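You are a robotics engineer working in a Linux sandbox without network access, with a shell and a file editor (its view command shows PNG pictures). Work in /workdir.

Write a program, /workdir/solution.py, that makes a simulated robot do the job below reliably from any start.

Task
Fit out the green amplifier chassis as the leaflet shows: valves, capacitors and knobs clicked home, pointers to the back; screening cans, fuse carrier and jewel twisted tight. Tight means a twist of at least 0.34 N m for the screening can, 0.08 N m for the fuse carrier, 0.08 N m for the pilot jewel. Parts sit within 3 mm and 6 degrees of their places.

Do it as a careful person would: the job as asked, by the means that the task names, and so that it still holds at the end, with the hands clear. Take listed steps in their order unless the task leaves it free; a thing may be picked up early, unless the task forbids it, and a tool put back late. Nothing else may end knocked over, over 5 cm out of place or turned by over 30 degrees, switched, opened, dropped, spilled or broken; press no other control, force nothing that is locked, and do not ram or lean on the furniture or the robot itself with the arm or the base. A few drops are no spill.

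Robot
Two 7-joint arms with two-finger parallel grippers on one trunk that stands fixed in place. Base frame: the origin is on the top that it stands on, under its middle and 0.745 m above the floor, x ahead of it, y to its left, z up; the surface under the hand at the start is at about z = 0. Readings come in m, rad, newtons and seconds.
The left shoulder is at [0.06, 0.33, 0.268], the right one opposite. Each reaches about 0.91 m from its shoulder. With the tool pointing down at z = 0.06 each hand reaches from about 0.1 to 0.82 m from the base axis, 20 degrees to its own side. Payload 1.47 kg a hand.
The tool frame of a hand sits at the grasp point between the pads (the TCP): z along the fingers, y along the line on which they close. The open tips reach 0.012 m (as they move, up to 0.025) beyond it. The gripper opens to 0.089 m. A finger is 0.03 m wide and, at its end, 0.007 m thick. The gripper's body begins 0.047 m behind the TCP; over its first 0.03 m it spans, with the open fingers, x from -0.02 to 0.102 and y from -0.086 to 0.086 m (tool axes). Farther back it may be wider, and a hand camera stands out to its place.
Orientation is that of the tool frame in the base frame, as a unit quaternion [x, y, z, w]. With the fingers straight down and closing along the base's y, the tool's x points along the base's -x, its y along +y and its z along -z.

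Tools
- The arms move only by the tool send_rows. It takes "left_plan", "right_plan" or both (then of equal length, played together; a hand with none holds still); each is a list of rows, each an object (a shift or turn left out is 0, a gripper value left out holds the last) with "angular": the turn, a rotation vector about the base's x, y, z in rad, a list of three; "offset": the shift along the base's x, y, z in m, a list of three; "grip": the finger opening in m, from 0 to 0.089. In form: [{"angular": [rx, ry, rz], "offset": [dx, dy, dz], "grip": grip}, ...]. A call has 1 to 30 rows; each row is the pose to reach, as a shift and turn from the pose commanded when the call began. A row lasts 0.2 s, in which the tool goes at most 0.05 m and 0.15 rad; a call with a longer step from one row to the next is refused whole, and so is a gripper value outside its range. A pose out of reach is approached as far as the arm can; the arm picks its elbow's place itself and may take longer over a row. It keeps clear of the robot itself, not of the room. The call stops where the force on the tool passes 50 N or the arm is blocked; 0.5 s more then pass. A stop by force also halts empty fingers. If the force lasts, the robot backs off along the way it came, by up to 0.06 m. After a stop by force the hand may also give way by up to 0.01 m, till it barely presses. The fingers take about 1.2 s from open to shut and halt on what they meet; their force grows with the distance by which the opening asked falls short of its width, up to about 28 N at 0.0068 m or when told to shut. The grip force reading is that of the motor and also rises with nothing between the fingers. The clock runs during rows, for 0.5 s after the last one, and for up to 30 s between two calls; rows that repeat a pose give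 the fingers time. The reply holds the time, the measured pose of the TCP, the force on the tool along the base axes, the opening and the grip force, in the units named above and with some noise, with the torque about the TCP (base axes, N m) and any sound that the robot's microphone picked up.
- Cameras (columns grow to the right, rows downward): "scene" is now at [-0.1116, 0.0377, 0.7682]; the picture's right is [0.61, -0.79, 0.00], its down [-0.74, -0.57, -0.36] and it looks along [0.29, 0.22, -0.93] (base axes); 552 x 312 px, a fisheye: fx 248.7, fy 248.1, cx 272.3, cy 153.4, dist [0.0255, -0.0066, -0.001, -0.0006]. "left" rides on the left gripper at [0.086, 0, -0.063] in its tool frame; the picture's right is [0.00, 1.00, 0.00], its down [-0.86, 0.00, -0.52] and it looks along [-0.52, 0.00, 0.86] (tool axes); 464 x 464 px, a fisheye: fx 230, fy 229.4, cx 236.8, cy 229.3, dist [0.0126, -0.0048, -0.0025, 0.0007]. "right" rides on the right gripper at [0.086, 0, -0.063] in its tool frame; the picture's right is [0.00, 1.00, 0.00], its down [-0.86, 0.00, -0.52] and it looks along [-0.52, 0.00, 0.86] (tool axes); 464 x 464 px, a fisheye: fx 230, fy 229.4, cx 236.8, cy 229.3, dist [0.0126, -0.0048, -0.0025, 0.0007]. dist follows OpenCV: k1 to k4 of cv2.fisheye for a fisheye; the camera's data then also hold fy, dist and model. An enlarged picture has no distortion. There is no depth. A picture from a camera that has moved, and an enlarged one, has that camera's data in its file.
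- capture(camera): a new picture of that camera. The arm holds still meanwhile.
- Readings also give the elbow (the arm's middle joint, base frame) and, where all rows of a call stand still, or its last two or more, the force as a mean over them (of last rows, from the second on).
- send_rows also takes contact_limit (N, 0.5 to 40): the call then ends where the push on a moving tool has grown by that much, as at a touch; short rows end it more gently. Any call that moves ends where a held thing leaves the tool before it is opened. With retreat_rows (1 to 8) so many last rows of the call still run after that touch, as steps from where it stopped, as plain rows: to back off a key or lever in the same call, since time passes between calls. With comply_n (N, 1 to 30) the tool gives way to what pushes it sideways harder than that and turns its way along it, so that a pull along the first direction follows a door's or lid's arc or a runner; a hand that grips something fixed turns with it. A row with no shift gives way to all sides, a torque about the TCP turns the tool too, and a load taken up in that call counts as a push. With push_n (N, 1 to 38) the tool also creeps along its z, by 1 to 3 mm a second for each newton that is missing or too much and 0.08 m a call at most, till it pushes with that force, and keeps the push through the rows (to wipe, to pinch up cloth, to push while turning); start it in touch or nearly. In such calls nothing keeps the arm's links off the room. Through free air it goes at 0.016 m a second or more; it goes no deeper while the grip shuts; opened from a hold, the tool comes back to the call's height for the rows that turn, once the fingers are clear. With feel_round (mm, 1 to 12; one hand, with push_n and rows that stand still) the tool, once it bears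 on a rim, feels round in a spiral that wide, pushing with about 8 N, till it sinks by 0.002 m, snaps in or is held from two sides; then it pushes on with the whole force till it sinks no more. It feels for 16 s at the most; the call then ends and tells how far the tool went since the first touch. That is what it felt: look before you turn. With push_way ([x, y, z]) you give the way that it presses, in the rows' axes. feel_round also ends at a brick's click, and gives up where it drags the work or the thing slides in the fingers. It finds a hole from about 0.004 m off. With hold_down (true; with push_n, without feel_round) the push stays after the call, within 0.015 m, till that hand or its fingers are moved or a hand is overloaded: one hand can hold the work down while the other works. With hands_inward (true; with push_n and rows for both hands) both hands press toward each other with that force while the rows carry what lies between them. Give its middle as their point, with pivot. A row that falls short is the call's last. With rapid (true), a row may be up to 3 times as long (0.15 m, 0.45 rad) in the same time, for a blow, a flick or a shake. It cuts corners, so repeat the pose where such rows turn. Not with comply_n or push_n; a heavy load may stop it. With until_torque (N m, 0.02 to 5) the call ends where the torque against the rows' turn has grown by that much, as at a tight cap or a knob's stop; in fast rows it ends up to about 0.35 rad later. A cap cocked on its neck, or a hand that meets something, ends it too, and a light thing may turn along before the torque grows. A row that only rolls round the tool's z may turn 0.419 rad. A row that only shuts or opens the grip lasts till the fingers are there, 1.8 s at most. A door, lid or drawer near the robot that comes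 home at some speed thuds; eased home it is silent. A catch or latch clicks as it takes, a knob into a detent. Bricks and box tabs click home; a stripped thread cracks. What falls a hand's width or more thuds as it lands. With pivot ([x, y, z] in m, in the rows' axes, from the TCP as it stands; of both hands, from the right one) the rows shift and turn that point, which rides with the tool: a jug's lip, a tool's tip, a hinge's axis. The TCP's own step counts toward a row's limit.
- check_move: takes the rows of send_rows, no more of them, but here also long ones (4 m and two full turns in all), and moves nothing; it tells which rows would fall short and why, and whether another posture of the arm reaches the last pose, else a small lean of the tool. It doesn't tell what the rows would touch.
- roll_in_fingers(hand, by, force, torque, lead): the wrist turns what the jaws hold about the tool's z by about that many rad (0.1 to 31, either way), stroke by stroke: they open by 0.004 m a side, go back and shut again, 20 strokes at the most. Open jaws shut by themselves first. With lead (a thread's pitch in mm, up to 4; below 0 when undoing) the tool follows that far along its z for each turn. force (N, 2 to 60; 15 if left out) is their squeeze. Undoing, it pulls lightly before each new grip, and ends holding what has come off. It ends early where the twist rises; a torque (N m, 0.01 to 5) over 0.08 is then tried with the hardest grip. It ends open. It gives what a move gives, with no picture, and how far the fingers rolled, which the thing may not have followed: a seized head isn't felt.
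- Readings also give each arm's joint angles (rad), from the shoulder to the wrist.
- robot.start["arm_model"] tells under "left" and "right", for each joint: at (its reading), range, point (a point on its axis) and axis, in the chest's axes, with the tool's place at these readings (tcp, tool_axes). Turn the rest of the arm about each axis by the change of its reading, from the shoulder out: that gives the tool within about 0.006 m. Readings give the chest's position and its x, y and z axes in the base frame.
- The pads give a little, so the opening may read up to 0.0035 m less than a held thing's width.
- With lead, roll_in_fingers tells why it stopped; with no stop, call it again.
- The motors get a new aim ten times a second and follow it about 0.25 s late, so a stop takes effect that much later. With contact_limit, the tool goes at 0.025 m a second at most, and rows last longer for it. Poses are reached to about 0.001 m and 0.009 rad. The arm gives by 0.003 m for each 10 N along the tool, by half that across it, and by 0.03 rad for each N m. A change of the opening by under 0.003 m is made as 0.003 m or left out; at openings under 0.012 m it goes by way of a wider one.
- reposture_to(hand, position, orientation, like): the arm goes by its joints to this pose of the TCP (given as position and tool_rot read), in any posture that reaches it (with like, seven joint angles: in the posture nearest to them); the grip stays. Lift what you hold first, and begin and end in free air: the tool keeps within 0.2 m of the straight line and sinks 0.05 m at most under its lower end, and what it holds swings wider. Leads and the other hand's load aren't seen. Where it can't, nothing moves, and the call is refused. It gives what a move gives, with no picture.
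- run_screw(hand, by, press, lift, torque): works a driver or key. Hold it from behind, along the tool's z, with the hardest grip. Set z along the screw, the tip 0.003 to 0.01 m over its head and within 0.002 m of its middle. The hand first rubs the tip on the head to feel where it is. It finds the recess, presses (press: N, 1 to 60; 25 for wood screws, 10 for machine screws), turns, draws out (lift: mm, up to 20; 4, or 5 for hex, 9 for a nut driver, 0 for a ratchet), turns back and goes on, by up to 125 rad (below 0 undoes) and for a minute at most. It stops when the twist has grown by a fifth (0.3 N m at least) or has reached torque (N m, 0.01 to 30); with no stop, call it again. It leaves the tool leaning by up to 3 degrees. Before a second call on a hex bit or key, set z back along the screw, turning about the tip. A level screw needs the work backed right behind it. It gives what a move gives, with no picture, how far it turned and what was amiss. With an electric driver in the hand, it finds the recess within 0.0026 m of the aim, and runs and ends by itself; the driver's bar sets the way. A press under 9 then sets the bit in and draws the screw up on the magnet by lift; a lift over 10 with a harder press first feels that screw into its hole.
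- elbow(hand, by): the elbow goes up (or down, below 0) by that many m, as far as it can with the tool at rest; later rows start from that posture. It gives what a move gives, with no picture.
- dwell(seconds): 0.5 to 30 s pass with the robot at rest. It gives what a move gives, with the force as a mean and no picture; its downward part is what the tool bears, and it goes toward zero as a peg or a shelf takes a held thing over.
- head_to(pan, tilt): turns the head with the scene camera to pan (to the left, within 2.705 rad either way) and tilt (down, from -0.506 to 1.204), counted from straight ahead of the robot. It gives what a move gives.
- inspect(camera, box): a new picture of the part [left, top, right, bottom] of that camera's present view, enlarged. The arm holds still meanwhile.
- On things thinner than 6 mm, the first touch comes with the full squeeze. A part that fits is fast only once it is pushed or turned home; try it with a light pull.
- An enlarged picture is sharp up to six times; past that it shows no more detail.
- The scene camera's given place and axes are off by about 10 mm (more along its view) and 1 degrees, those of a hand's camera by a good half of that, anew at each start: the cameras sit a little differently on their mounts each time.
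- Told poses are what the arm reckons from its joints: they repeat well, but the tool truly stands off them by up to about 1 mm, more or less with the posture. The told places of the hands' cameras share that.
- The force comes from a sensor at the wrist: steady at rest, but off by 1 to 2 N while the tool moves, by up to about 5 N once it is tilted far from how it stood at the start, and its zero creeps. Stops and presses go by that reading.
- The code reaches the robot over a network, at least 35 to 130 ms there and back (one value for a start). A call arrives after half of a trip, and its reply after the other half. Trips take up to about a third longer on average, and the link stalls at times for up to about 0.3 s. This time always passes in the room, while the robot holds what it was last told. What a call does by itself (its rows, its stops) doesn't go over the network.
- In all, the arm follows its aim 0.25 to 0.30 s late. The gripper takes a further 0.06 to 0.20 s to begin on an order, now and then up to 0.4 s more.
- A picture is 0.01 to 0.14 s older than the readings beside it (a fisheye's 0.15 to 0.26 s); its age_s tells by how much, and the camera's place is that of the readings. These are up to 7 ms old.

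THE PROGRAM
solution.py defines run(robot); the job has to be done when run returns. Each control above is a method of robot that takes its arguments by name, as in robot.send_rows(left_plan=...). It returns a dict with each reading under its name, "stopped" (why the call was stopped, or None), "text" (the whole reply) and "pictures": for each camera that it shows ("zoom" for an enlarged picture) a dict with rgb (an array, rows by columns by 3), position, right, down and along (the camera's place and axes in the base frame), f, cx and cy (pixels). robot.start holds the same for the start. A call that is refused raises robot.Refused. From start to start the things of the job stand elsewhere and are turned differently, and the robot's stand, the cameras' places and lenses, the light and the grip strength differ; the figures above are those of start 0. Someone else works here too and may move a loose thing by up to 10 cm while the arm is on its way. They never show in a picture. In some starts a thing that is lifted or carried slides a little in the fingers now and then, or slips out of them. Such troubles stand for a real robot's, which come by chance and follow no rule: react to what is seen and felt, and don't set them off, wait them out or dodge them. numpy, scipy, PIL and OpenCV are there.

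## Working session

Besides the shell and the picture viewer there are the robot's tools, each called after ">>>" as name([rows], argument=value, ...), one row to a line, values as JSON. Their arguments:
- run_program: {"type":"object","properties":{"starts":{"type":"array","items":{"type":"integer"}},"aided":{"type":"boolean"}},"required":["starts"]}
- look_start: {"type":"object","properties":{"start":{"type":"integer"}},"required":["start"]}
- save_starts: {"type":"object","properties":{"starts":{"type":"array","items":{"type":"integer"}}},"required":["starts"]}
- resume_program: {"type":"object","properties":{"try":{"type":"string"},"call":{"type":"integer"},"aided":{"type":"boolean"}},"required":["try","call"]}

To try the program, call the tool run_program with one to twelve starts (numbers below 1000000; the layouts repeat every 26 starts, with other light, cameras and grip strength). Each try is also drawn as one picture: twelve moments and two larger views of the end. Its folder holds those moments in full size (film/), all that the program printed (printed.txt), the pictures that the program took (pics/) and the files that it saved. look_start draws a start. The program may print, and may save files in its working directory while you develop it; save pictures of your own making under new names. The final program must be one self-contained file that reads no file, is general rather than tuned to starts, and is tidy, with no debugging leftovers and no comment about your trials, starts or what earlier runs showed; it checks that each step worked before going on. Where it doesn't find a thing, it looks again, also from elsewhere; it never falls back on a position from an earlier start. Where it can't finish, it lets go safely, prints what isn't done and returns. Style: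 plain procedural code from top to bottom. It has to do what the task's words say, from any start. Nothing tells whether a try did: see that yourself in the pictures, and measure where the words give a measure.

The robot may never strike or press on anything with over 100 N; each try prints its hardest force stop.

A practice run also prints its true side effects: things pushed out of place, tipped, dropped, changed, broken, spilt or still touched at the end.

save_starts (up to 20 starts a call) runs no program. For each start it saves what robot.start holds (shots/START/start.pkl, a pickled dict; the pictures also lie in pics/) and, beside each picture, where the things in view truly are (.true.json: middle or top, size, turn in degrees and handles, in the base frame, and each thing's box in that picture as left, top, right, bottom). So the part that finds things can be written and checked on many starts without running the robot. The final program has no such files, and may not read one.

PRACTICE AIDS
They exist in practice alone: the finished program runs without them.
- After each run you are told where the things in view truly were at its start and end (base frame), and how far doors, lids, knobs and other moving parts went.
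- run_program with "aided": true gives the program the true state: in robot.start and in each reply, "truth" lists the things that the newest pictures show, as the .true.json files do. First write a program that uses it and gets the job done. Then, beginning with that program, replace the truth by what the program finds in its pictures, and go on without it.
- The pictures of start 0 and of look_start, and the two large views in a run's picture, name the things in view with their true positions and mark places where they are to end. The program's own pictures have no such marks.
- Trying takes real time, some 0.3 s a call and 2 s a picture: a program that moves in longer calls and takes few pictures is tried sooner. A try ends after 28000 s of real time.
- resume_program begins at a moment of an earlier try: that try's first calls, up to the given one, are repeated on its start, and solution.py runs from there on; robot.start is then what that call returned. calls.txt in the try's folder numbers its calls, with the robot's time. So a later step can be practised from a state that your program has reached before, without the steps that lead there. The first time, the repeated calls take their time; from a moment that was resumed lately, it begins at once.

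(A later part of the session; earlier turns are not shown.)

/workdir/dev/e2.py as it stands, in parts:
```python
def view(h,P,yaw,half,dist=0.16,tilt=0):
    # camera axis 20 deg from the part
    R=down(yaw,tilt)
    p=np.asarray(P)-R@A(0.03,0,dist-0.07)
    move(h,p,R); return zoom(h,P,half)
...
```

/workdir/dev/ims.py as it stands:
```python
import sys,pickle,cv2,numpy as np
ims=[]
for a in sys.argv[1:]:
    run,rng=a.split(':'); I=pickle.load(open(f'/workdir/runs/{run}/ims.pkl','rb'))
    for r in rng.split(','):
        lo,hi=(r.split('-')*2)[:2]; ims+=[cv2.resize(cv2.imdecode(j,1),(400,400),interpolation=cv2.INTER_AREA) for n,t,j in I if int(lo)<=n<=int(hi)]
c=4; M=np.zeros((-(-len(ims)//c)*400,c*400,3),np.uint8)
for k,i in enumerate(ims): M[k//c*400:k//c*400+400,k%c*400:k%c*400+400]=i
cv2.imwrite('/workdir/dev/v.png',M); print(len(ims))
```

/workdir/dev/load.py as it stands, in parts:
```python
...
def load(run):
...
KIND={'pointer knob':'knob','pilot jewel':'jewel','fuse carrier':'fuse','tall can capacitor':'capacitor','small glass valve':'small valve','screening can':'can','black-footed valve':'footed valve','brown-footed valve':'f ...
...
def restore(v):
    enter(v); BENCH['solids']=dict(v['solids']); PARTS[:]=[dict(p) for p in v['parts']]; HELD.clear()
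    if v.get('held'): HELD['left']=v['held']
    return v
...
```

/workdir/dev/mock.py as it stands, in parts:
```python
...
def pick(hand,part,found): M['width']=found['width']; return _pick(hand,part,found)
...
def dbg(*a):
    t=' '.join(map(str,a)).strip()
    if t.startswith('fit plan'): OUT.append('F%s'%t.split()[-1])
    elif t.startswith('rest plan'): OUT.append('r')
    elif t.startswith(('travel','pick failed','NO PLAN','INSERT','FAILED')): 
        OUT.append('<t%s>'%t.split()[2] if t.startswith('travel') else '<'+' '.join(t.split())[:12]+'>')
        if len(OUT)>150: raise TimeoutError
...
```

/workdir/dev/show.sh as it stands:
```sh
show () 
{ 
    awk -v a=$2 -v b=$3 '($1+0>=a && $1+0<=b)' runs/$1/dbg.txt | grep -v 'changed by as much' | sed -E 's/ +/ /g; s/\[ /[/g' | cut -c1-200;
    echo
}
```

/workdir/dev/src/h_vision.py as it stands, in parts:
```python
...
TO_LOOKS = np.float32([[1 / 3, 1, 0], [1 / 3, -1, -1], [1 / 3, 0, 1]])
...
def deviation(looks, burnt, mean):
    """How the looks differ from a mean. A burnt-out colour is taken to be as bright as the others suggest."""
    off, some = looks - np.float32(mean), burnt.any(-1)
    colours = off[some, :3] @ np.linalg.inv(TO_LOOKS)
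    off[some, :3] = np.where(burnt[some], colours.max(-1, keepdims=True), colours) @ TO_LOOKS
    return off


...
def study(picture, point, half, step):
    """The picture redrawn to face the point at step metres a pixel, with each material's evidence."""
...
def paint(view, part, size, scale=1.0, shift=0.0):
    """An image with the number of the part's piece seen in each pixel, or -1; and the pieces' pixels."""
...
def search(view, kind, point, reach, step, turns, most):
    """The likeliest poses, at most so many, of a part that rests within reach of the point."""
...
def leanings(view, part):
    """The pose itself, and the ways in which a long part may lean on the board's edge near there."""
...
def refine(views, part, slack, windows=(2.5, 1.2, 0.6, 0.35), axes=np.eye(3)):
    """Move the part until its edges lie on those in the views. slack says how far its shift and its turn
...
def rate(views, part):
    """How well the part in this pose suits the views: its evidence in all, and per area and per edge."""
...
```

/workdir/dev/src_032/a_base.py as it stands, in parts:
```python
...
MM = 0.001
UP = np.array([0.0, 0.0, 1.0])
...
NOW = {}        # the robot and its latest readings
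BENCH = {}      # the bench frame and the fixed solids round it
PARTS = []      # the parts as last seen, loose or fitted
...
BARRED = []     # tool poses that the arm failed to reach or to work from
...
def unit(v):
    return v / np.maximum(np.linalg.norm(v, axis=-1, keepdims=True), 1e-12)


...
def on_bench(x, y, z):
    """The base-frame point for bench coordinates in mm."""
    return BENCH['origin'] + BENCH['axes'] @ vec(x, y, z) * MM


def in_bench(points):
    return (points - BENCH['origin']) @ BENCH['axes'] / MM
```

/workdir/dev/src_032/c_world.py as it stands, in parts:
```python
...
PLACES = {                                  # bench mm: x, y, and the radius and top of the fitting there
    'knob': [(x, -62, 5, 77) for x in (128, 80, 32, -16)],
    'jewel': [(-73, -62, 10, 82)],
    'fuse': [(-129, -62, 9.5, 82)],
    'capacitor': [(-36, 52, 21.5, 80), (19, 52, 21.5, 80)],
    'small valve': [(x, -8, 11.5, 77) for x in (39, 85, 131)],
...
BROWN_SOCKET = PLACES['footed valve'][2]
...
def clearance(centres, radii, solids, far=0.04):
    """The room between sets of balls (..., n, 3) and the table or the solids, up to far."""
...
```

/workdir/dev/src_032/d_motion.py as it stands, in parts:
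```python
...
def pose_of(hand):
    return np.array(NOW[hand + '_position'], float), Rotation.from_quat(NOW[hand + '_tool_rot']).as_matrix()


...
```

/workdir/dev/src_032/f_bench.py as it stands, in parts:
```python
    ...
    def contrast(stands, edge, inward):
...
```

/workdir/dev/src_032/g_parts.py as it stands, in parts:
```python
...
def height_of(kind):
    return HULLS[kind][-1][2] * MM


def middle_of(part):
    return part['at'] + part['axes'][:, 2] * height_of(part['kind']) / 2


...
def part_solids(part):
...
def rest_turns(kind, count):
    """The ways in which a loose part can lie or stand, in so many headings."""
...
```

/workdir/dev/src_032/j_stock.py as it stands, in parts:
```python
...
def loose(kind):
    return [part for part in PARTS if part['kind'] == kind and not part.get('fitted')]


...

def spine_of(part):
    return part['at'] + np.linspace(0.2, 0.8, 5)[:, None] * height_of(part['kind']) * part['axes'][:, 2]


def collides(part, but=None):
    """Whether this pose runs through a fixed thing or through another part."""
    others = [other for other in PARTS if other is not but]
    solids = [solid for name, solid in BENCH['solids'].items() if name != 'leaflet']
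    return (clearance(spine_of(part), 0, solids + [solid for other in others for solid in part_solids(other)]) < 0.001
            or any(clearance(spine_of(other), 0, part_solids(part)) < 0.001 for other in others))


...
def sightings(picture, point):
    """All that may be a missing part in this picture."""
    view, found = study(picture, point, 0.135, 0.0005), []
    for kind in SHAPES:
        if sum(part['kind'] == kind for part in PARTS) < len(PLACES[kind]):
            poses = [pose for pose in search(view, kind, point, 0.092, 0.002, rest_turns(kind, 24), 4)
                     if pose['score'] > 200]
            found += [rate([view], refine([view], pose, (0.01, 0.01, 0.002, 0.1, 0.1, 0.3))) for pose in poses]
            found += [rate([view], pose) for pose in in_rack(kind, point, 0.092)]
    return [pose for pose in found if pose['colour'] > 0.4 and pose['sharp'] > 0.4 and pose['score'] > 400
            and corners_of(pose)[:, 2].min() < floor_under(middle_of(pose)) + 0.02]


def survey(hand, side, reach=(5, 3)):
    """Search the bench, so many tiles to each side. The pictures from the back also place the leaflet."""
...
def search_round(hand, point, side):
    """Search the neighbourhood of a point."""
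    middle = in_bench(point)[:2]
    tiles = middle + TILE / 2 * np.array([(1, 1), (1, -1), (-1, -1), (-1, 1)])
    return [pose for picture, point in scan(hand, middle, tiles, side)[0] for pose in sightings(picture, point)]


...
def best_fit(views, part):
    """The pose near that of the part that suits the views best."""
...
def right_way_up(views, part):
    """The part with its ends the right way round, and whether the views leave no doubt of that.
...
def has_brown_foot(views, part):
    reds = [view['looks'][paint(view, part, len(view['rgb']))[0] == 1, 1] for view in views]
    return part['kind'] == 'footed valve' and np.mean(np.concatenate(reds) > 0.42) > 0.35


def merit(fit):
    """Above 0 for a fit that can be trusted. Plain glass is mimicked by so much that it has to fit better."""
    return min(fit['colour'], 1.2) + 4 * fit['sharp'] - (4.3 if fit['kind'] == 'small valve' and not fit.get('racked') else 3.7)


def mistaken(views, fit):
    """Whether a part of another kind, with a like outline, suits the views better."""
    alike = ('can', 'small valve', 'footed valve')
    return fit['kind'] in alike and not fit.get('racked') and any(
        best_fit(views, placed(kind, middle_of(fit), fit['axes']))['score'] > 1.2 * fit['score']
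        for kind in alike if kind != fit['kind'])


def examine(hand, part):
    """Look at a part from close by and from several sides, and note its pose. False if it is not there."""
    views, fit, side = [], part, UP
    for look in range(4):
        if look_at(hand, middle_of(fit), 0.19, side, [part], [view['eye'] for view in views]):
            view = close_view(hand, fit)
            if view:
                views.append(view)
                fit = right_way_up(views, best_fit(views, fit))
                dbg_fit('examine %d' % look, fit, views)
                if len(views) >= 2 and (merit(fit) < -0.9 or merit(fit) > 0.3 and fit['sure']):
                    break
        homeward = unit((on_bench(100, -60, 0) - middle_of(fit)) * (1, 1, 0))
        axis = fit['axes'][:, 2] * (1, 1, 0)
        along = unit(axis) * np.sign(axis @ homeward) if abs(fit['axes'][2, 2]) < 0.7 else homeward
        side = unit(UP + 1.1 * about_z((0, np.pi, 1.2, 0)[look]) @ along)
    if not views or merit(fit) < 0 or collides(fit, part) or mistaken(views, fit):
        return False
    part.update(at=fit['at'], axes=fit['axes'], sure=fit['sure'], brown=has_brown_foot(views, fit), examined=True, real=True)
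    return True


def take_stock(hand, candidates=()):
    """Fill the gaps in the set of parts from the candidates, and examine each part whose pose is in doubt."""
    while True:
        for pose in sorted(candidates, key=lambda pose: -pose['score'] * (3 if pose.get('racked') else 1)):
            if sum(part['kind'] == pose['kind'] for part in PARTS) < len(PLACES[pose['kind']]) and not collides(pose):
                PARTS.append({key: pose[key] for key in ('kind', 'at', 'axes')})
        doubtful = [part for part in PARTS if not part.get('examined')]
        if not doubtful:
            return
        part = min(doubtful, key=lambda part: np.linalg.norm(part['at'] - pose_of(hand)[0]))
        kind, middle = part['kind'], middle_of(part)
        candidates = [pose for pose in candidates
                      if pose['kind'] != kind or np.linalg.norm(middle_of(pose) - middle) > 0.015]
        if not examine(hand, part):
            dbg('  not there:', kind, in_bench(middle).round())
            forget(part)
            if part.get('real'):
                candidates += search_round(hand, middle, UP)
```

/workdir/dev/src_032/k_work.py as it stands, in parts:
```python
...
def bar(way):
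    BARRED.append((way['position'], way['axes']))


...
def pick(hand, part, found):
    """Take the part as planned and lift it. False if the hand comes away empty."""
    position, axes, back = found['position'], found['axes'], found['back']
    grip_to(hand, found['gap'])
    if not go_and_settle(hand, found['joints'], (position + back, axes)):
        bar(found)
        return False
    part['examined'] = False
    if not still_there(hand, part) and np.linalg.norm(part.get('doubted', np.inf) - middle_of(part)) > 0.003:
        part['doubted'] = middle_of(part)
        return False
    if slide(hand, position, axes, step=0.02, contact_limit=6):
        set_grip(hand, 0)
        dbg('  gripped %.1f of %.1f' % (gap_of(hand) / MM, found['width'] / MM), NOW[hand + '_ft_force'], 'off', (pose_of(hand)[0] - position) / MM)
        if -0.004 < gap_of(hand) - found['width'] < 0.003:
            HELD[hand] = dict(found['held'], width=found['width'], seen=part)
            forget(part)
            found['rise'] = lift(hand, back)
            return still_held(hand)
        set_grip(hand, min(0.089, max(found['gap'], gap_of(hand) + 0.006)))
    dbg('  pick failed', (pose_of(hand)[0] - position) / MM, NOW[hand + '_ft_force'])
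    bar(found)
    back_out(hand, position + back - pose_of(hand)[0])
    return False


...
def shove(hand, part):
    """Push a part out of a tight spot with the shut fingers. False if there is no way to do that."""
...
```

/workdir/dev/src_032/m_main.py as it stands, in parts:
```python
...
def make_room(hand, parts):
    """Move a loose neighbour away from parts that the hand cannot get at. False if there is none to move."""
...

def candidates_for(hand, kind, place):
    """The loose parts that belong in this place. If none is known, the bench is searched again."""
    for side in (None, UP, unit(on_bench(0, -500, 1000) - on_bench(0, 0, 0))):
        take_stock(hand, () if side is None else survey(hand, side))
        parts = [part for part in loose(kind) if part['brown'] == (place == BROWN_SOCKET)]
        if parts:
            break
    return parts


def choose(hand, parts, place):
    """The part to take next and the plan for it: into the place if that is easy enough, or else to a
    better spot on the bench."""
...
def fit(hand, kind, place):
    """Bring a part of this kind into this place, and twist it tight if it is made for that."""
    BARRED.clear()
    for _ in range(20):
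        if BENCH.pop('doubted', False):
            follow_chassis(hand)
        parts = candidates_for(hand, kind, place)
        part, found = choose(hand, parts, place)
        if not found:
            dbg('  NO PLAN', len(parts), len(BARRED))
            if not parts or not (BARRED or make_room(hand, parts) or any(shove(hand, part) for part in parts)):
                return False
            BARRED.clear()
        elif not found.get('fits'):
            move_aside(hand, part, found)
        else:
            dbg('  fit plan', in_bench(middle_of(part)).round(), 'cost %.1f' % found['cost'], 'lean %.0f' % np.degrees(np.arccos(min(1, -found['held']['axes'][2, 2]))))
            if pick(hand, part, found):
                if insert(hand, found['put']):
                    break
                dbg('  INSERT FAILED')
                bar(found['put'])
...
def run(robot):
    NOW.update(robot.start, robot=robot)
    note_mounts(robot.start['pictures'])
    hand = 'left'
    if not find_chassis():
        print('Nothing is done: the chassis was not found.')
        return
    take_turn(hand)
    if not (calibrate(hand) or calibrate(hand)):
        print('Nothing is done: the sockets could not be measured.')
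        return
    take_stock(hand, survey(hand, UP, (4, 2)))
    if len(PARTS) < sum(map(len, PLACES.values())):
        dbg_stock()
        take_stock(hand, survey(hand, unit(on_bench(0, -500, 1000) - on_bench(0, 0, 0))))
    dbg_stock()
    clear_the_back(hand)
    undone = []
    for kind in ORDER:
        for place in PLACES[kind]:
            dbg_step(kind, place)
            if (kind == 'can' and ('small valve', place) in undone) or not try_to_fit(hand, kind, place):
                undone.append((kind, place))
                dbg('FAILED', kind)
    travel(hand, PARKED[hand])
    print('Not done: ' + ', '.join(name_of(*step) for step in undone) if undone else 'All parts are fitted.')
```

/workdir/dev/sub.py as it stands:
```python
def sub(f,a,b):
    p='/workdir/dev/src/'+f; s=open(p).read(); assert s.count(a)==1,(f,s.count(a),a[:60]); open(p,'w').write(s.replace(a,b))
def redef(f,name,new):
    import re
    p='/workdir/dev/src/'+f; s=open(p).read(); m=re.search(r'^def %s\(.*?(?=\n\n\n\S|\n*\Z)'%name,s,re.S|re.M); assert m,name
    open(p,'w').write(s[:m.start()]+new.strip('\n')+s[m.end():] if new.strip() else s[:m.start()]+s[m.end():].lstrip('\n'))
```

View /workdir/dev/v.png

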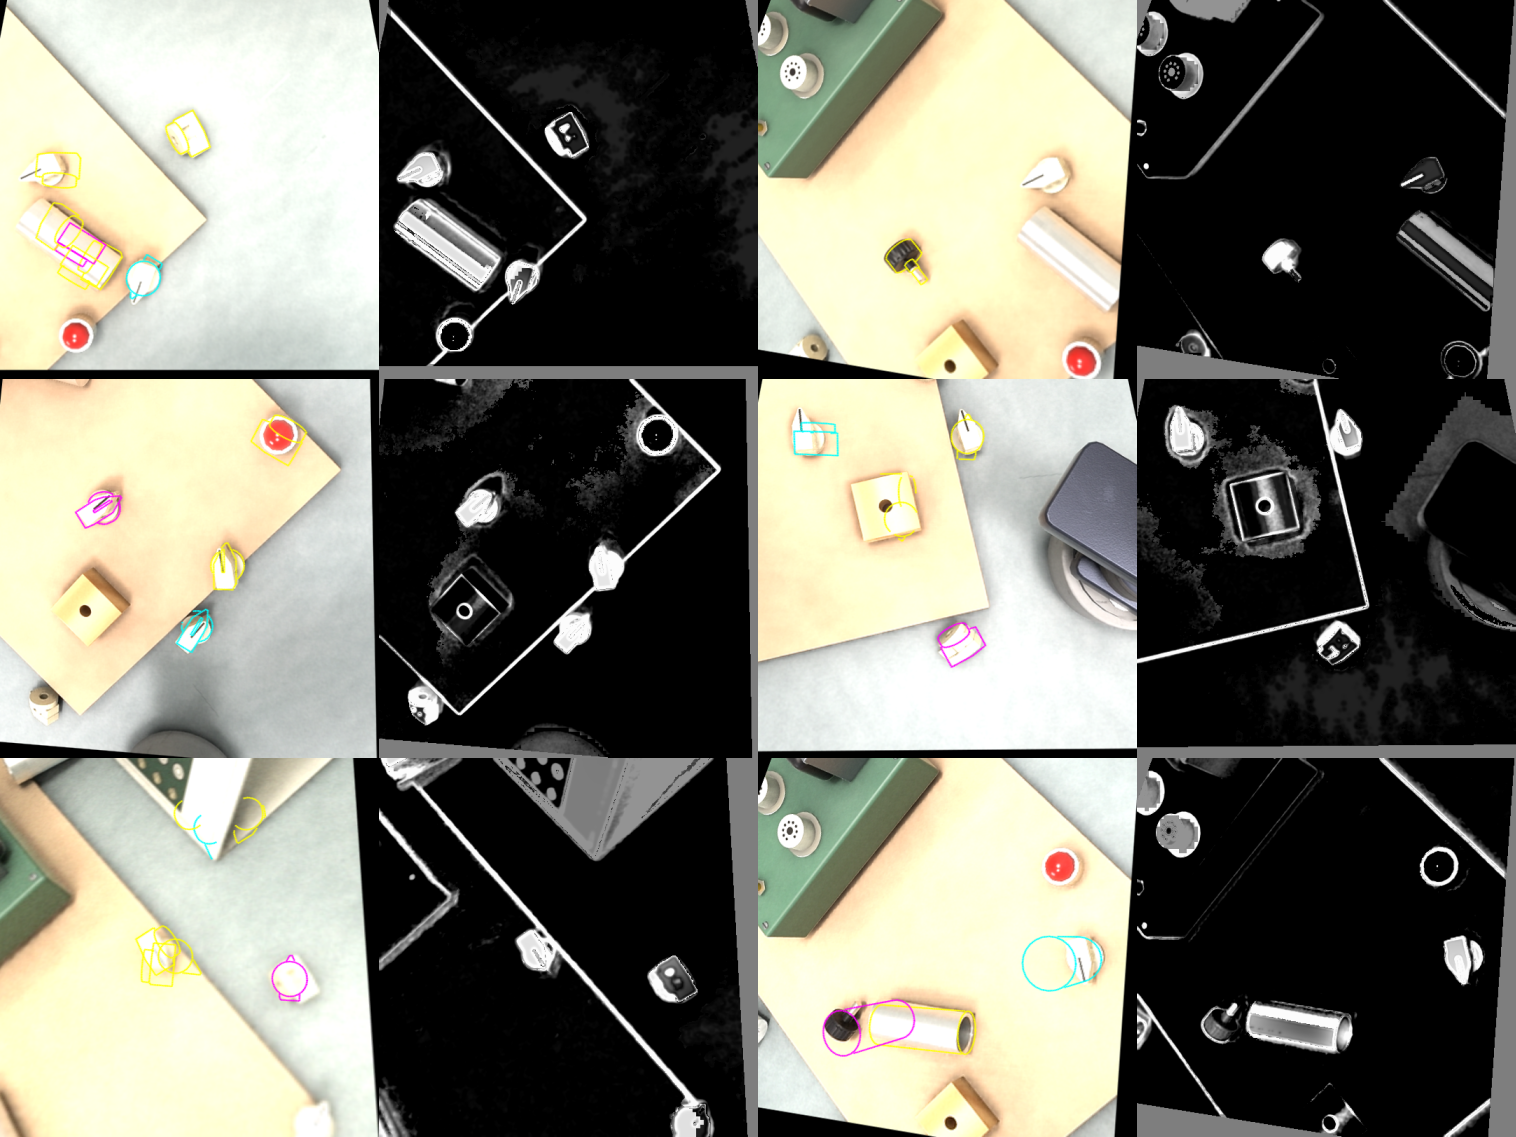

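```bash
cd /workdir; python3 - <<'EOF'
exec(open('/workdir/dev/sub.py').read())
F='h_vision.py'
redef(F,'deviation','''def deviation(looks, burnt, mean):
    """How the looks differ from a mean. A burnt-out colour is taken to be as bright as the others suggest,
    and may have lost its contrast."""
    off, some = looks - np.float32(mean), burnt.any(-1)
    colours = off[some, :3] @ np.linalg.inv(TO_LOOKS)
    off[some, :3] = np.where(burnt[some], colours.max(-1, keepdims=True), colours) @ TO_LOOKS
    off[burnt[..., 1], 3] = off[burnt[..., 1], 3].clip(0)
    return off
''')
EOF
export OMP_NUM_THREADS=1; R="032_start52 032_start53 032_start54 032_start55 032_start56 032_start57 032_start58 032_start35 032_start37 030_start33 030_start45 030_start46 030_start47 030_start48"; time (python3 dev/t65.py 185 10 knob,can,jewel,fuse $R > dev/a.txt 2>&1 & python3 dev/t65.py 100 10 "knob,can,jewel,fuse,footed valve,capacitor" $R > dev/b.txt 2>&1; wait); tail -24 dev/a.txt| cut -c1-120; echo; tail -30 dev/b.txt | cut -c1-120
```

```text
032_start52 knob g1.16 [ 261. -189.    9.] 100 (487, 0.32, 0.55, 0)
030_start33 knob g1.15 [287. 109.  23.] 0 (1625, 1.97, 0.49, 0)
knob 56 found 55 score pct [1330. 2168. 2684.] rank max 3
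can 42 found 42 score pct [4646. 5598. 6610.] rank max 1
jewel 5 found 5 score pct [2738. 2908. 3103.] rank max 0
fuse 14 found 14 score pct [2149. 2362. 2628.] rank max 0

032_start54 footed valve g1.00 [-291.   -4.   60.] 0 (2120, 0.19, 0.75, 0)
032_start55 footed valve g1.00 [-292.   -5.   60.] 0 (1755, 0.21, 0.67, 0)
030_start45 footed valve g1.00 [-290.   -4.   60.] 0 (2114, 0.12, 0.78, 0)
030_start47 footed valve g1.00 [-291.   65.   60.] 0 (1809, 0.24, 0.65, 0)
knob 56 found 56 score pct [2126. 2467. 2835.] rank max 4
can 42 found 42 score pct [4623. 5442. 6128.] rank max 1
jewel 5 found 5 score pct [2714. 2938. 2953.] rank max 0
fuse 14 found 14 score pct [2262. 2363. 2552.] rank max 0
footed valve 42 found 38 score pct [2114. 8490. 9478.] rank max 1
capacitor 27 found 27 score pct [8424. 8932. 9438.] rank max 1
real	2m30.833s
user	4m36.795s
sys	0m1.763s
```

```bash
cd /workdir; python3 - <<'EOF'
exec(open('/workdir/dev/sub.py').read())
F='j_stock.py'
sub(F,'''def spine_of(part):''','''def suspect(part):
    """Whether a part looked so poor, or has been missed so often, that it may be a false sighting."""
    return part.get('doubt', 0) >= 3


def missing(kind):
    return len(PLACES[kind]) - sum(part['kind'] == kind and not suspect(part) for part in PARTS)


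def spine_of(part):''')
redef(F,'collides','''def collides(part, others):
    """Whether this pose runs through a fixed thing or through one of the other parts."""
    others = [other for other in others if other['kind'] == part['kind'] or not suspect(other)]
    solids = [solid for name, solid in BENCH['solids'].items() if name != 'leaflet']
    return (clearance(spine_of(part), 0, solids + [solid for other in others for solid in part_solids(other)]) < 0.001
            or any(clearance(spine_of(other), 0, part_solids(part)) < 0.001 for other in others))
''')
sub(F,'''        if sum(part['kind'] == kind for part in PARTS) < len(PLACES[kind]):
            poses = [pose for pose in search(view, kind, point, 0.092, 0.002, rest_turns(kind, 24), 4)''','''        if missing(kind) > 0:
            poses = [pose for pose in search(view, kind, point, 0.092, 0.002, rest_turns(kind, 24), 8)''')
redef(F,'mistaken','''def mistaken(views, fit):
    """Whether a long part of another kind covers the same pixels and suits the views better."""
    def cover(part):
        return np.array([paint(view, part, len(view['rgb']))[0] >= 0 for view in views])

    poses = [leaning for kind in ('can', 'small valve', 'footed valve') if kind != fit['kind']
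             for pose in search(views[0], kind, middle_of(fit), 0.04, 0.002, rest_turns(kind, 24), 3)
             for leaning in leanings(views[0], pose)]
    rivals = [rate(views, refine(views, pose, (0.01, 0.01, 0.006, 0.2, 0.2, 0.3))) for pose in poses]
    return any(rival['score'] > 1.3 * fit['score'] and merit(rival) > 0
               and (cover(rival) & cover(fit)).sum() > 0.6 * cover(fit).sum() for rival in rivals)
''')
sub(F,'''    views, fit, side = [], part, UP
''','''    views, fit, side, credit = [], part, UP, -np.inf
''')
sub(F,'''                if len(views) >= 2 and (merit(fit) < -0.9 or merit(fit) > 0.3 and fit['sure']):
''','''                credit = max(credit, merit(fit) - 0.4 * (len(views) == 1))
                if len(views) >= 2 and (credit < -0.5 or merit(fit) > 0.6 and fit['sure']):
''')
sub(F,'''    if not views or merit(fit) < 0 or collides(fit, part) or mistaken(views, fit):
        return False
    part.update(at=fit['at'], axes=fit['axes'], sure=fit['sure'], brown=has_brown_foot(views, fit), examined=True, real=True)
''','''    if credit < 0 or collides(fit, [other for other in PARTS if other.get('examined')]) or mistaken(views, fit):
        return False
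    part.update(at=fit['at'], axes=fit['axes'], sure=fit['sure'], brown=has_brown_foot(views, fit), examined=True)
    part.setdefault('doubt', 3 * (credit < 0.6))
    dbg('  credit %.2f' % credit, 'SUSPECT' if suspect(part) else '') if credit < 0.8 else dbg
''')
sub(F,'''            if sum(part['kind'] == pose['kind'] for part in PARTS) < len(PLACES[pose['kind']]) and not collides(pose):
''','''            if missing(pose['kind']) > 0 and not collides(pose, PARTS):
''')
sub(F,'''        doubtful = [part for part in PARTS if not part.get('examined')]
        if not doubtful:
            return
        part = min(doubtful, key''','''        unseen = [part for part in PARTS if not part.get('examined')]
        if not unseen:
            break
        part = min(unseen, key''')
sub(F,'''            if part.get('real'):
                candidates += search_round(hand, middle, UP)
''','''            if 'doubt' in part:
                candidates += search_round(hand, middle, UP)
    PARTS[:] = [part for part in PARTS if not suspect(part) or missing(part['kind']) > 0]
''')
sub(F,'''and examine each part whose pose is in doubt."""''','''and examine each part that may have moved."""''')
F='m_main.py'
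redef(F,'candidates_for','''def candidates_for(hand, kind, place):
    """The loose parts that belong in this place. If there is none beyond suspicion, the bench is searched
    again; and if that brings nothing better, the suspects are believed."""
    for side in (None, UP, unit(on_bench(0, -500, 1000) - on_bench(0, 0, 0))):
        take_stock(hand, () if side is None else survey(hand, side))
        parts = [part for part in loose(kind) if part['brown'] == (place == BROWN_SOCKET)]
        if not all(map(suspect, parts)):
            return [part for part in parts if not suspect(part)]
    for part in parts:
        part['doubt'] = -np.inf
    return parts
''')
sub(F,'''            if not parts or not (BARRED or make_room(hand, parts) or any(shove(hand, part) for part in parts)):
                return False
            BARRED.clear()
''','''            if not (parts and BARRED or make_room(hand, parts) or any(shove(hand, part) for part in parts)):
                for part in parts:
                    part['doubt'] += 3
                if not any(map(suspect, parts)):
                    return False
            BARRED.clear()
''')
sub(F,'''    if len(PARTS) < sum(map(len, PLACES.values())):
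''','''    if any(missing(kind) > 0 for kind in PLACES):
''')
sub('k_work.py','''    dbg('  pick failed', (pose_of(hand)[0] - position) / MM, NOW[hand + '_ft_force'])
    bar(found)
''','''    dbg('  pick failed', (pose_of(hand)[0] - position) / MM, NOW[hand + '_ft_force'])
    part['doubt'] += 1
    bar(found)
''')
sub('k_work.py','''np.linalg.norm(part.get('doubted', np.inf) - middle_of(part)) > 0.003:
        part['doubted'] = middle_of(part)''','''np.linalg.norm(part.get('balked', np.inf) - middle_of(part)) > 0.003:
        part['balked'] = middle_of(part)''')
EOF
grep -n "real\b\|'doubt\|collides" dev/src/*.py dev/mock.py | cut -c1-170; cat dev/mock.py | head -70 | cut -c1-220
```

```text
dev/src/d_motion.py:10:        BENCH['doubted'] = True
dev/src/j_stock.py:17:    return part.get('doubt', 0) >= 3
dev/src/j_stock.py:28:def collides(part, others):
dev/src/j_stock.py:175:    if credit < 0 or collides(fit, [other for other in PARTS if other.get('examined')]) or mistaken(views, fit):
dev/src/j_stock.py:178:    part.setdefault('doubt', 3 * (credit < 0.6))
dev/src/j_stock.py:187:            if missing(pose['kind']) > 0 and not collides(pose, PARTS):
dev/src/j_stock.py:199:            if 'doubt' in part:
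dev/src/k_work.py:81:    part['doubt'] += 1
dev/src/m_main.py:51:        part['doubt'] = -np.inf
dev/src/m_main.py:70:        if BENCH.pop('doubted', False):
dev/src/m_main.py:78:                    part['doubt'] += 3
dev/src/m_main.py:91:                BENCH['doubted'] = True
dev/mock.py:44:    part.update(examined=True,sure=True,real=True); part.setdefault('brown',False); return True
dev/mock.py:75:    for p in PARTS: p.update(examined=True,sure=True,real=True); p.setdefault('brown',False)
"""kinematic stand-in for the robot: tests planning and travel over the layouts"""
exec(open('/workdir/dev/load.py').read()); exec(open('/workdir/dev/lay.py').read())
v=enter(load('022_start0')[0]); M={}; OUT=[]
class Robot:
    class Refused(Exception): pass
    def reply(s,stopped=None,text=''):
        p,R=forward('left',M['q'])[:2]
        return {'left_joint angles':M['q'],'left_position':p,'left_tool_rot':Rotation.from_matrix(R).as_quat(),'left_finger_gap':M['gap'],'stopped':stopped,'text':text,'left_ft_force':[0,0,0],'left_torque':[0,0,0]}
    def dwell(s,seconds): return s.reply()
    def roll_in_fingers(s,**k): M['gap']+=0.008; return s.reply(text='twist')
    def reposture_to(s,hand,position,like,orientation):
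        q=follow(hand,np.array(like),np.array(position),Rotation.from_quat(orientation).as_matrix())
        if q is None: OUT.append('ref'); raise s.Refused()
        M['q']=q; M['n']+=1; return s.reply()
    def send_rows(s,left_plan,push_n=None,until_torque=None,**k):
        p,R=forward('left',M['q'])[:2]
        if until_torque: return s.reply('torque')
        if push_n:
            h=HELD['left']; d=carried('left')['at'][2]-(SEATED[h['kind']]+TWISTED.get(h['kind'],0))*MM; left_plan=[{'offset':[0,0,-min(d,0.02)]}]
        for r in left_plan:
            if 'grip' in r: M['gap']=r['grip'] or M['width']
            else:
                q=follow('left',M['q'],p+r.get('offset',0),turn(r.get('angular',[0,0,0]))@R)
                if q is None: OUT.append('short'); break
                M['q']=q
        return s.reply(text='heard: snap' if push_n and d<0.02 and h['kind'] not in TWISTED else '')
_pick=pick
def pick(hand,part,found): M['width']=found['width']; return _pick(hand,part,found)
_gfa=grip_from_above
def grip_from_above(hand,part,*a):
    M['width']=2*max(r for r,_,_ in HULLS[part['kind']])*MM; ok=_gfa(hand,part,*a)
    if not ok: OUT.append('NOTWIST')
    return ok
close_view=lambda *a:None
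def examine(hand,part):
    if not look_at(hand,middle_of(part),0.19,UP,[part]): OUT.append('NOLOOK')
    a=part['axes']
    if part.get('moves'):
        if a[2,2]>0.5: part.update(axes=frame(UP,a[:,0]),at=vec(*part['at'][:2],floor_under(part['at'])))
        elif part['kind']=='knob' and abs(a[2,2])<0.5:
            z=unit(a[:,2]*(1,1,0)); x=np.cross(UP,z); x*=np.sign(x@a[:,0]); B=np.c_[x,np.cross(z,x),z]; sg=np.sign(B[2,1])
            B=B@turn([0.3*sg,0,0]) if RANDOM.random()<0.5 else B@turn([0.17*sg,0,0])@about_z(-0.33*sg)
            n=placed('knob',middle_of(part),B); n['at']=n['at']+UP*(floor_under(n['at'])-corners_of(n)[:,2].min()); part.update(n); assert B[2,2]<0
    part.update(examined=True,sure=True,real=True); part.setdefault('brown',False); return True
survey=lambda *a:[]
def dbg(*a):
    t=' '.join(map(str,a)).strip()
    if t.startswith('fit plan'): OUT.append('F%s'%t.split()[-1])
    elif t.startswith('rest plan'): OUT.append('r')
    elif t.startswith(('travel','pick failed','NO PLAN','INSERT','FAILED')): 
        OUT.append('<t%s>'%t.split()[2] if t.startswith('travel') else '<'+' '.join(t.split())[:12]+'>')
        if len(OUT)>150: raise TimeoutError
def dbg_step(kind,place): OUT.append('|'+kind[:2])
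WAYS=[]
_fw=find_way
def find_way(hand,start,goal,balls,solids):
    w=_fw(hand,start,goal,balls,solids)
    if w is None and not(WAYS and np.allclose(WAYS[-1][0],start)): WAYS.append((start,goal,balls,solids))
    return w
def scatter(rng):
    """the other worker: shift parts by up to 10 cm onto level ground"""
    for p in PARTS:
        if p['kind']=='small valve' or p['axes'][2,2]>0.9 and p['kind']=='footed valve' or rng.random()>0.35: continue
        for _ in range(30):
            a=rng.uniform(0,6.3); m=middle_of(p)+rng.uniform(0.03,0.1)*vec(np.cos(a),np.sin(a),0)
            ax=p['axes'] if p['kind']=='knob' or abs(p['axes'][2,2])>0.9 else frame(p['axes'][:,2]*(1,1,0))
            n=placed(p['kind'],m,about_z(rng.uniform(-0.5,0.5))@ax); F={floor_under(c) for c in corners_of(n)}
            if len(F)>1 or max(F)>0.02: continue
            n['at']=n['at']+UP*(max(F)-corners_of(n)[:,2].min()); b=part_balls(n)
            if min(distance(b[:,:3],s).min() for s in obstacles('left',[p,'board','label']))>0.008: p.update(n); break
```

```bash
cd /workdir; sed -i "s/real=True)/doubt=part.get('doubt',0))/; s/p.update(examined=True,sure=True,doubt=part.get('doubt',0))/p.update(examined=True,sure=True,doubt=0)/" dev/mock.py; cat > dev/t67.py <<'EOF'
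exec(open('/workdir/dev/load.py').read())
import collections
rows=pickle.load(open('/workdir/dev/exams.pkl','rb')); half=int(sys.argv[1])
mer=lambda s:min(s['col'],1.2)+4*s['sh']-3.7
rng=np.random.default_rng(0); pick=collections.defaultdict(list); seen=collections.Counter()
for run,seq,rej in rows:
    s=seq[-1]
    if run<'023' or 'black' in s['kind'] or 'brown' in s['kind']: continue
    real=s['err']<9
    key=(run,s['kind'],real,tuple((s['at'][:2]/40).round())); seen[key]+=1
    if seen[key]>1: continue
    if (real and (mer(s)<1.0 or rng.random()<0.07 or run in('032_start52',))) or (not real and mer(s)>-0.9): pick[run].append((seq,real))
out=[]
for run in sorted(pick)[half::2]:
    L=load(run); byn={v['n']:v for v in L if v['tag']=='close'}
    for seq,real in pick[run]:
        views=[]; credit=-9; ms=[]
        for s in seq:
            v=restore(byn[s['n']]); part=v['part']; h=0.065 if height_of(part['kind'])>0.05 else 0.045
            views.append(study(v,middle_of(part),h,h/210)); fit=right_way_up(views,best_fit(views,part if len(views)==1 else fit))
            credit=max(credit,merit(fit)-0.4*(len(views)==1)); ms.append(round(float(merit(fit)),1))
        T=[t for t in v['truth'] if KIND.get(t['name'])==fit['kind']]; m=middle_of(fit)+(fit['axes'][:,0]*0.0023 if fit['kind']=='knob' else 0)
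        err=min([np.linalg.norm(m-t['centre']) for t in T],default=1)*1000
        out.append(dict(run=run,n=seq[-1]['n'],kind=fit['kind'],real=real,at=in_bench(middle_of(fit)).round(),credit=credit,ms=ms,old=mer(seq[-1]),err=err,olderr=seq[-1]['err'],mistaken=mistaken(views,fit),fixed=bool(collides(fit,[])),sure=fit['sure']))
pickle.dump(out,open('/workdir/dev/exg%d.pkl'%half,'wb')); print(len(out))
EOF
export OMP_NUM_THREADS=1; (nohup python3 dev/t67.py 0 > dev/a.txt 2>&1 &) ; (nohup python3 dev/t67.py 1 > dev/b.txt 2>&1 &); . dev/show.sh; show 032_start52 735 796 | grep -v 'press 6 at \[[0-9. -]* 1[012][0-9]\.' | cut -c1-200 | head -40;  show 032_start37 428 492 | cut -c1-200
```

```text
 741 1207.6 press 6 at [87.1 -8.1 97.4] [3.2, 0.2, 3.4] 
 742 1209.9 press 6 at [87.1 -8.6 93.1] [2.2, -0.8, 3.4] 
 743 1212.2 press 6 at [87.3 -8.8 89.5] [3.2, 0.2, 3.3] 
 744 1214.5 press 6 at [87.2 -8.6 85.4] [3.5, -0.1, 3.2] 
 745 1216.8 press 6 at [87.5 -8.1 80.9] [1.4, -1.0, 3.0] 
 746 1219.0 press 6 at [87.9 -8.1 78.4] [2.2, 0.7, 6.9] 
 747 1221.3 press 6 at [87.8 -8.6 78.4] [2.6, 0.4, 6.5] 
 749 1223.2 in hand can [88. -8. 168.] sc 2812 col 0.80 sh 0.93 err [-1.4 0.2 -2.9] tilt 1/4 | moved [0.3 0.1 0.2] rot [-0.1 0.6 -0.2] was sh 0.92 err [-1.7 0.1 -3. ] tilt 1/4
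 758 1242.6 press 6 at [86.1 -8.2 96. ] [3.0, 0.0, 3.2] 
 759 1244.8 press 6 at [86.3 -7.9 91.5] [2.7, -0.2, 3.0] 
 760 1247.1 press 6 at [86.5 -7.7 87.5] [3.1, -0.1, 3.1] 
 761 1249.4 press 6 at [86.5 -7.4 83.1] [2.9, 0.6, 2.9] 
 762 1251.7 press 6 at [86.7 -8.1 78.7] [2.3, -0.2, 2.8] 
 763 1254.0 press 6 at [86.7 -7.8 78.5] [3.0, 0.7, 5.8] 
 765 1255.8 in hand can [87. -7. 167.] sc 2856 col 0.87 sh 0.90 err [-0.9 0.4 -3.6] tilt 2/2 | moved [-0.4 0.3 -0.7] rot [-0.2 -1.5 -0.5] was sh 0.92 err [-0.5 0.1 -2.9] tilt 1/2
 774 1275.3 press 6 at [86.5 -8.3 96.7] [3.1, 0.5, 3.0] 
 775 1277.5 press 6 at [86.4 -8.4 92.3] [3.1, -0.1, 3.0] 
 776 1279.8 press 6 at [86.6 -8.3 88. ] [3.0, 0.6, 3.1] 
 777 1282.1 press 6 at [86.6 -8.5 83.6] [3.1, 0.4, 3.3] 
 778 1284.4 press 6 at [86.8 -8.2 79. ] [3.1, 0.2, 3.1] 
 779 1286.7 press 6 at [86.6 -7.8 78.4] [2.7, 0.6, 6.1] 
 781 1288.6 in hand can [88. -8. 168.] sc 2906 col 0.86 sh 0.90 err [-1.7 0.6 -4.9] tilt 2/3 | moved [-0.4 0.3 -1.2] rot [-0.3 -2.1 -0.4] was sh 0.93 err [-1.3 0.3 -3.7] tilt 0/3
 787 1297.7 in hand can [82. -8. 169.] sc 2570 col 0.80 sh 0.87 err [0.2 0.9 -2.6] tilt 1/2 | moved [0.3 0. 0.4] rot [0. 0.8 0. ] was sh 0.87 err [-0.1 0.8 -3. ] tilt 0/2
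 796 1317.2 press 6 at [86.5 -6.1 96. ] [3.1, 0.3, 3.4] 

 428 727.8 in hand capacitor [-38. 51. 128.] sc 2454 col 0.11 sh 0.94 err [-2.5 -1.1 2. ] tilt 2/180 | moved [-0.7 -0.5 1.5] rot [-0. -2.5 -0.2] was sh 0.93 err [-1.8 -0.5 0.5] tilt 0/180
 430 731.2 press 6 at [-36.3 51.7 64. ] [-0.3, 0.9, 1.8] 
 431 733.4 press 6 at [-36.5 51.8 64.1] [1.3, 2.1, 3.9] 
 432 735.6 press 14 at [-36.8 51.4 64. ] [0.2, 0.3, 14.3] 
 433 737.8 press 26 at [-37. 51.2 63.9] [-3.4, 0.4, 25.1] 
 434 740.0 press 26 at [-37. 51.2 63.9] [-3.1, 0.3, 25.0] 
 436 741.2 in hand capacitor [-38. 50. 110.] sc 1242 col -0.17 sh 0.93 err [-2.4 -0.5 1.6] tilt 2/180 | moved [-0.8 -0.5 1.3] rot [-0. -1.4 -0.3] was sh 0.91 err [-1.6 0. 0.3] tilt 1/180
 438 744.8 press 6 at [-34.7 50.9 79.6] [1.7, 0.9, 4.4] 
 439 747.0 press 6 at [-34.8 50.8 79.6] [0.9, 0.8, 6.6] 
 440 749.2 press 14 at [-35.2 50.5 79.5] [-0.4, 1.5, 13.2] 
 442 750.0 in hand capacitor [-35. 49. 117.] sc 2456 col 0.17 sh 0.93 err [-3.5 -0.4 2.9] tilt 2/177 | moved [-0.8 -0.1 0.5] rot [0.2 -0.4 0.1] was sh 0.94 err [-2.7 -0.4 2.3] tilt 1/177
 444 753.3 press 6 at [-39.1 50. 65.3] [1.1, 1.8, -2.1] 
 445 755.5 press 6 at [-38.5 51. 64. ] [0.3, 0.5, 4.5] 
 446 757.7 press 14 at [-38.4 50.9 63.9] [-0.2, 0.7, 12.6] 
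 447 759.9 press 26 at [-39. 50.7 63.7] [-1.8, 1.7, 24.1] 
 448 762.0 press 26 at [-38.9 50.6 63.6] [-2.4, 2.1, 26.2] 
 450 763.2 in hand capacitor [-38. 50. 111.] sc 1378 col -0.11 sh 0.94 err [-2.2 -0.7 2.3] tilt 3/180 | moved [-0.7 -0.2 0.1] rot [0.2 -1.7 0.1] was sh 0.92 err [-1.6 -0.5 2.2] tilt 1/180
 452 766.7 press 6 at [-33.1 51.4 79.2] [1.9, 0.8, 4.6] 
 453 768.9 press 6 at [-33.1 51.3 79.2] [1.7, 0.9, 4.9] 
 454 771.1 press 14 at [-33.6 50.9 79.2] [-0.3, 1.4, 13.0] 
 456 771.9 in hand capacitor [-32. 50. 117.] sc 2534 col 0.18 sh 0.94 err [-2.6 -1.2 2.9] tilt 1/178 | moved [-0.9 -0.1 0.1] rot [0.3 -0.3 -0. ] was sh 0.92 err [-1.7 -1.1 2.8] tilt 1/178
 458 775.2 press 6 at [-35.1 50.7 79.4] [0.5, 0.2, 6.1] 
 459 777.4 press 6 at [-35.1 50.5 79.4] [1.6, 0.0, 3.0] 
 460 779.6 press 14 at [-36. 50. 78.8] [-0.1, 1.6, 13.6] 
 462 780.4 in hand capacitor [-36. 49. 118.] sc 2415 col 0.17 sh 0.93 err [-3.5 -0.7 2.8] tilt 2/177 | moved [-1.3 -0.1 0.3] rot [0.3 -0.3 0. ] was sh 0.93 err [-2.2 -0.6 2.5] tilt 2/177
 464 783.7 press 6 at [-37.6 53.9 79. ] [1.1, 0.9, 4.9] 
 465 785.9 press 6 at [-37.6 53.9 79. ] [1.2, 0.9, 4.9] 
 466 788.1 press 14 at [-37.3 53.9 79. ] [-0.2, 0.5, 13.3] 
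 468 789.6 INSERT FAILED
 472 798.6 put down [-0.72 -0.99 0.39] [0.3, 0.5, -1.2]
 491 817.9 CHASSIS 4 22 (array([-0.11, 0.02, 0. ]), np.float64(0.11745690282252756))
```

```bash
cd /workdir; grep -n 'capacitor' runs/032_start37/dbg.txt | grep -v 'in hand' | sed -E 's/ +/ /g' | cut -c1-150; N=$(grep 'examine . capacitor' runs/032_start37/dbg.txt | awk '{print $1}' | tr '\n' ',' | sed 's/,$//'); python3 dev/ims.py 032_start37:$N
```

```text
18: 154 167.4 examine 0 capacitor [-366. 29. 29.] sc 8120 col 2.21 sh 0.99 err [-0.5 1.2 -0.7] tilt 90/90 vote 0.0
19: 157 171.0 examine 1 capacitor [-366. 29. 29.] sc 15339 col 2.00 sh 0.98 err [-0.4 1.2 -0.7] tilt 90/90 vote 5.1
22: 166 183.0 examine 0 capacitor [-253. 193. 17.] sc 9652 col 2.83 sh 0.96 err [0.9 1.1 0.3] tilt 90/90 vote 0.0
23: 169 187.3 examine 1 capacitor [-253. 193. 17.] sc 18237 col 2.78 sh 0.97 err [0.8 1.1 0.3] tilt 90/90 vote 8.0
43: 229 277.6 STOCK {'knob': 4, 'jewel': 1, 'fuse': 1, 'capacitor': 2, 'small valve': 3, 'can': 3, 'footed valve': 3} unsure [] cpu 119
87: 336 448.5 rest plan capacitor [-253. 193. 17.] cost 2.0 -> [240. 50. 29.] [-0.4 -0.9 0. ]
88: 341 456.3 before capacitor [-253. 193. 17.] sc 9398 col 2.63 sh 0.96 err [0.4 1.3 0.4] tilt 90/90 shift [-0.4 0.1 0.1]
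92: 355 476.0 examine 0 capacitor [240. 49. 29.] sc 8437 col 2.30 sh 1.00 err [ 0.3 0.6 -0.8] tilt 90/90 vote 0.0
93: 358 479.9 examine 1 capacitor [240. 48. 29.] sc 14170 col 1.93 sh 0.90 err [ 0.3 0.8 -0.8] tilt 90/90 vote 2.7
119: 414 706.8 STEP capacitor (-36, 52) ref 4 cpu 135
121: 420 715.0 before capacitor [241. 49. 29.] sc 8177 col 2.21 sh 0.99 err [ 0.5 0.1 -0.9] tilt 90/90 shift [ 0.3 -0.7 -0.1]
155: 494 821.6 examine 0 capacitor [242. 48. 29.] sc 8499 col 2.30 sh 1.00 err [ 0.7 0.3 -0.7] tilt 90/90 vote 0.0
156: 497 825.6 examine 1 capacitor [241. 48. 29.] sc 14315 col 1.94 sh 0.90 err [ 0.8 0.4 -0.7] tilt 90/90 vote 2.8
158: 504 838.6 before capacitor [241. 47. 29.] sc 8101 col 2.17 sh 1.00 err [ 0.7 0.6 -0.8] tilt 90/90 shift [-0.1 0.2 -0.1]
191: 579 941.3 examine 0 capacitor [240. 51. 29.] sc 8380 col 2.29 sh 1.00 err [ 0.4 -0. -0.7] tilt 90/90 vote 0.0
192: 582 945.2 examine 1 capacitor [240. 51. 29.] sc 14209 col 1.95 sh 0.90 err [ 0.5 0.1 -0.7] tilt 90/90 vote 2.6
194: 588 957.3 before capacitor [240. 51. 29.] sc 8158 col 2.19 sh 1.00 err [ 0.5 0.2 -0.8] tilt 90/90 shift [ 0.1 0.1 -0.1]
202: 614 987.4 examine 0 capacitor [203. 152. 18.] sc 7935 col 2.12 sh 0.98 err [0.6 0.5 0.8] tilt 91/90 vote 0.0
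203: 617 992.0 examine 1 capacitor [203. 151. 17.] sc 15966 col 2.24 sh 0.96 err [0.4 0.6 0.3] tilt 90/90 vote 1.6
205: 622 1001.1 before capacitor [203. 152. 17.] sc 5453 col 1.12 sh 0.97 err [0.5 0.4 0.4] tilt 90/90 shift [ 0.1 -0.1 0.1]
212: 640 1032.3 STEP capacitor (19, 52) ref 7 cpu 155
214: 646 1040.8 before capacitor [-366. 30. 29.] sc 7617 col 2.08 sh 0.95 err [-0.2 1.2 -0.7] tilt 90/90 shift [0.2 0. 0. ]
12
```

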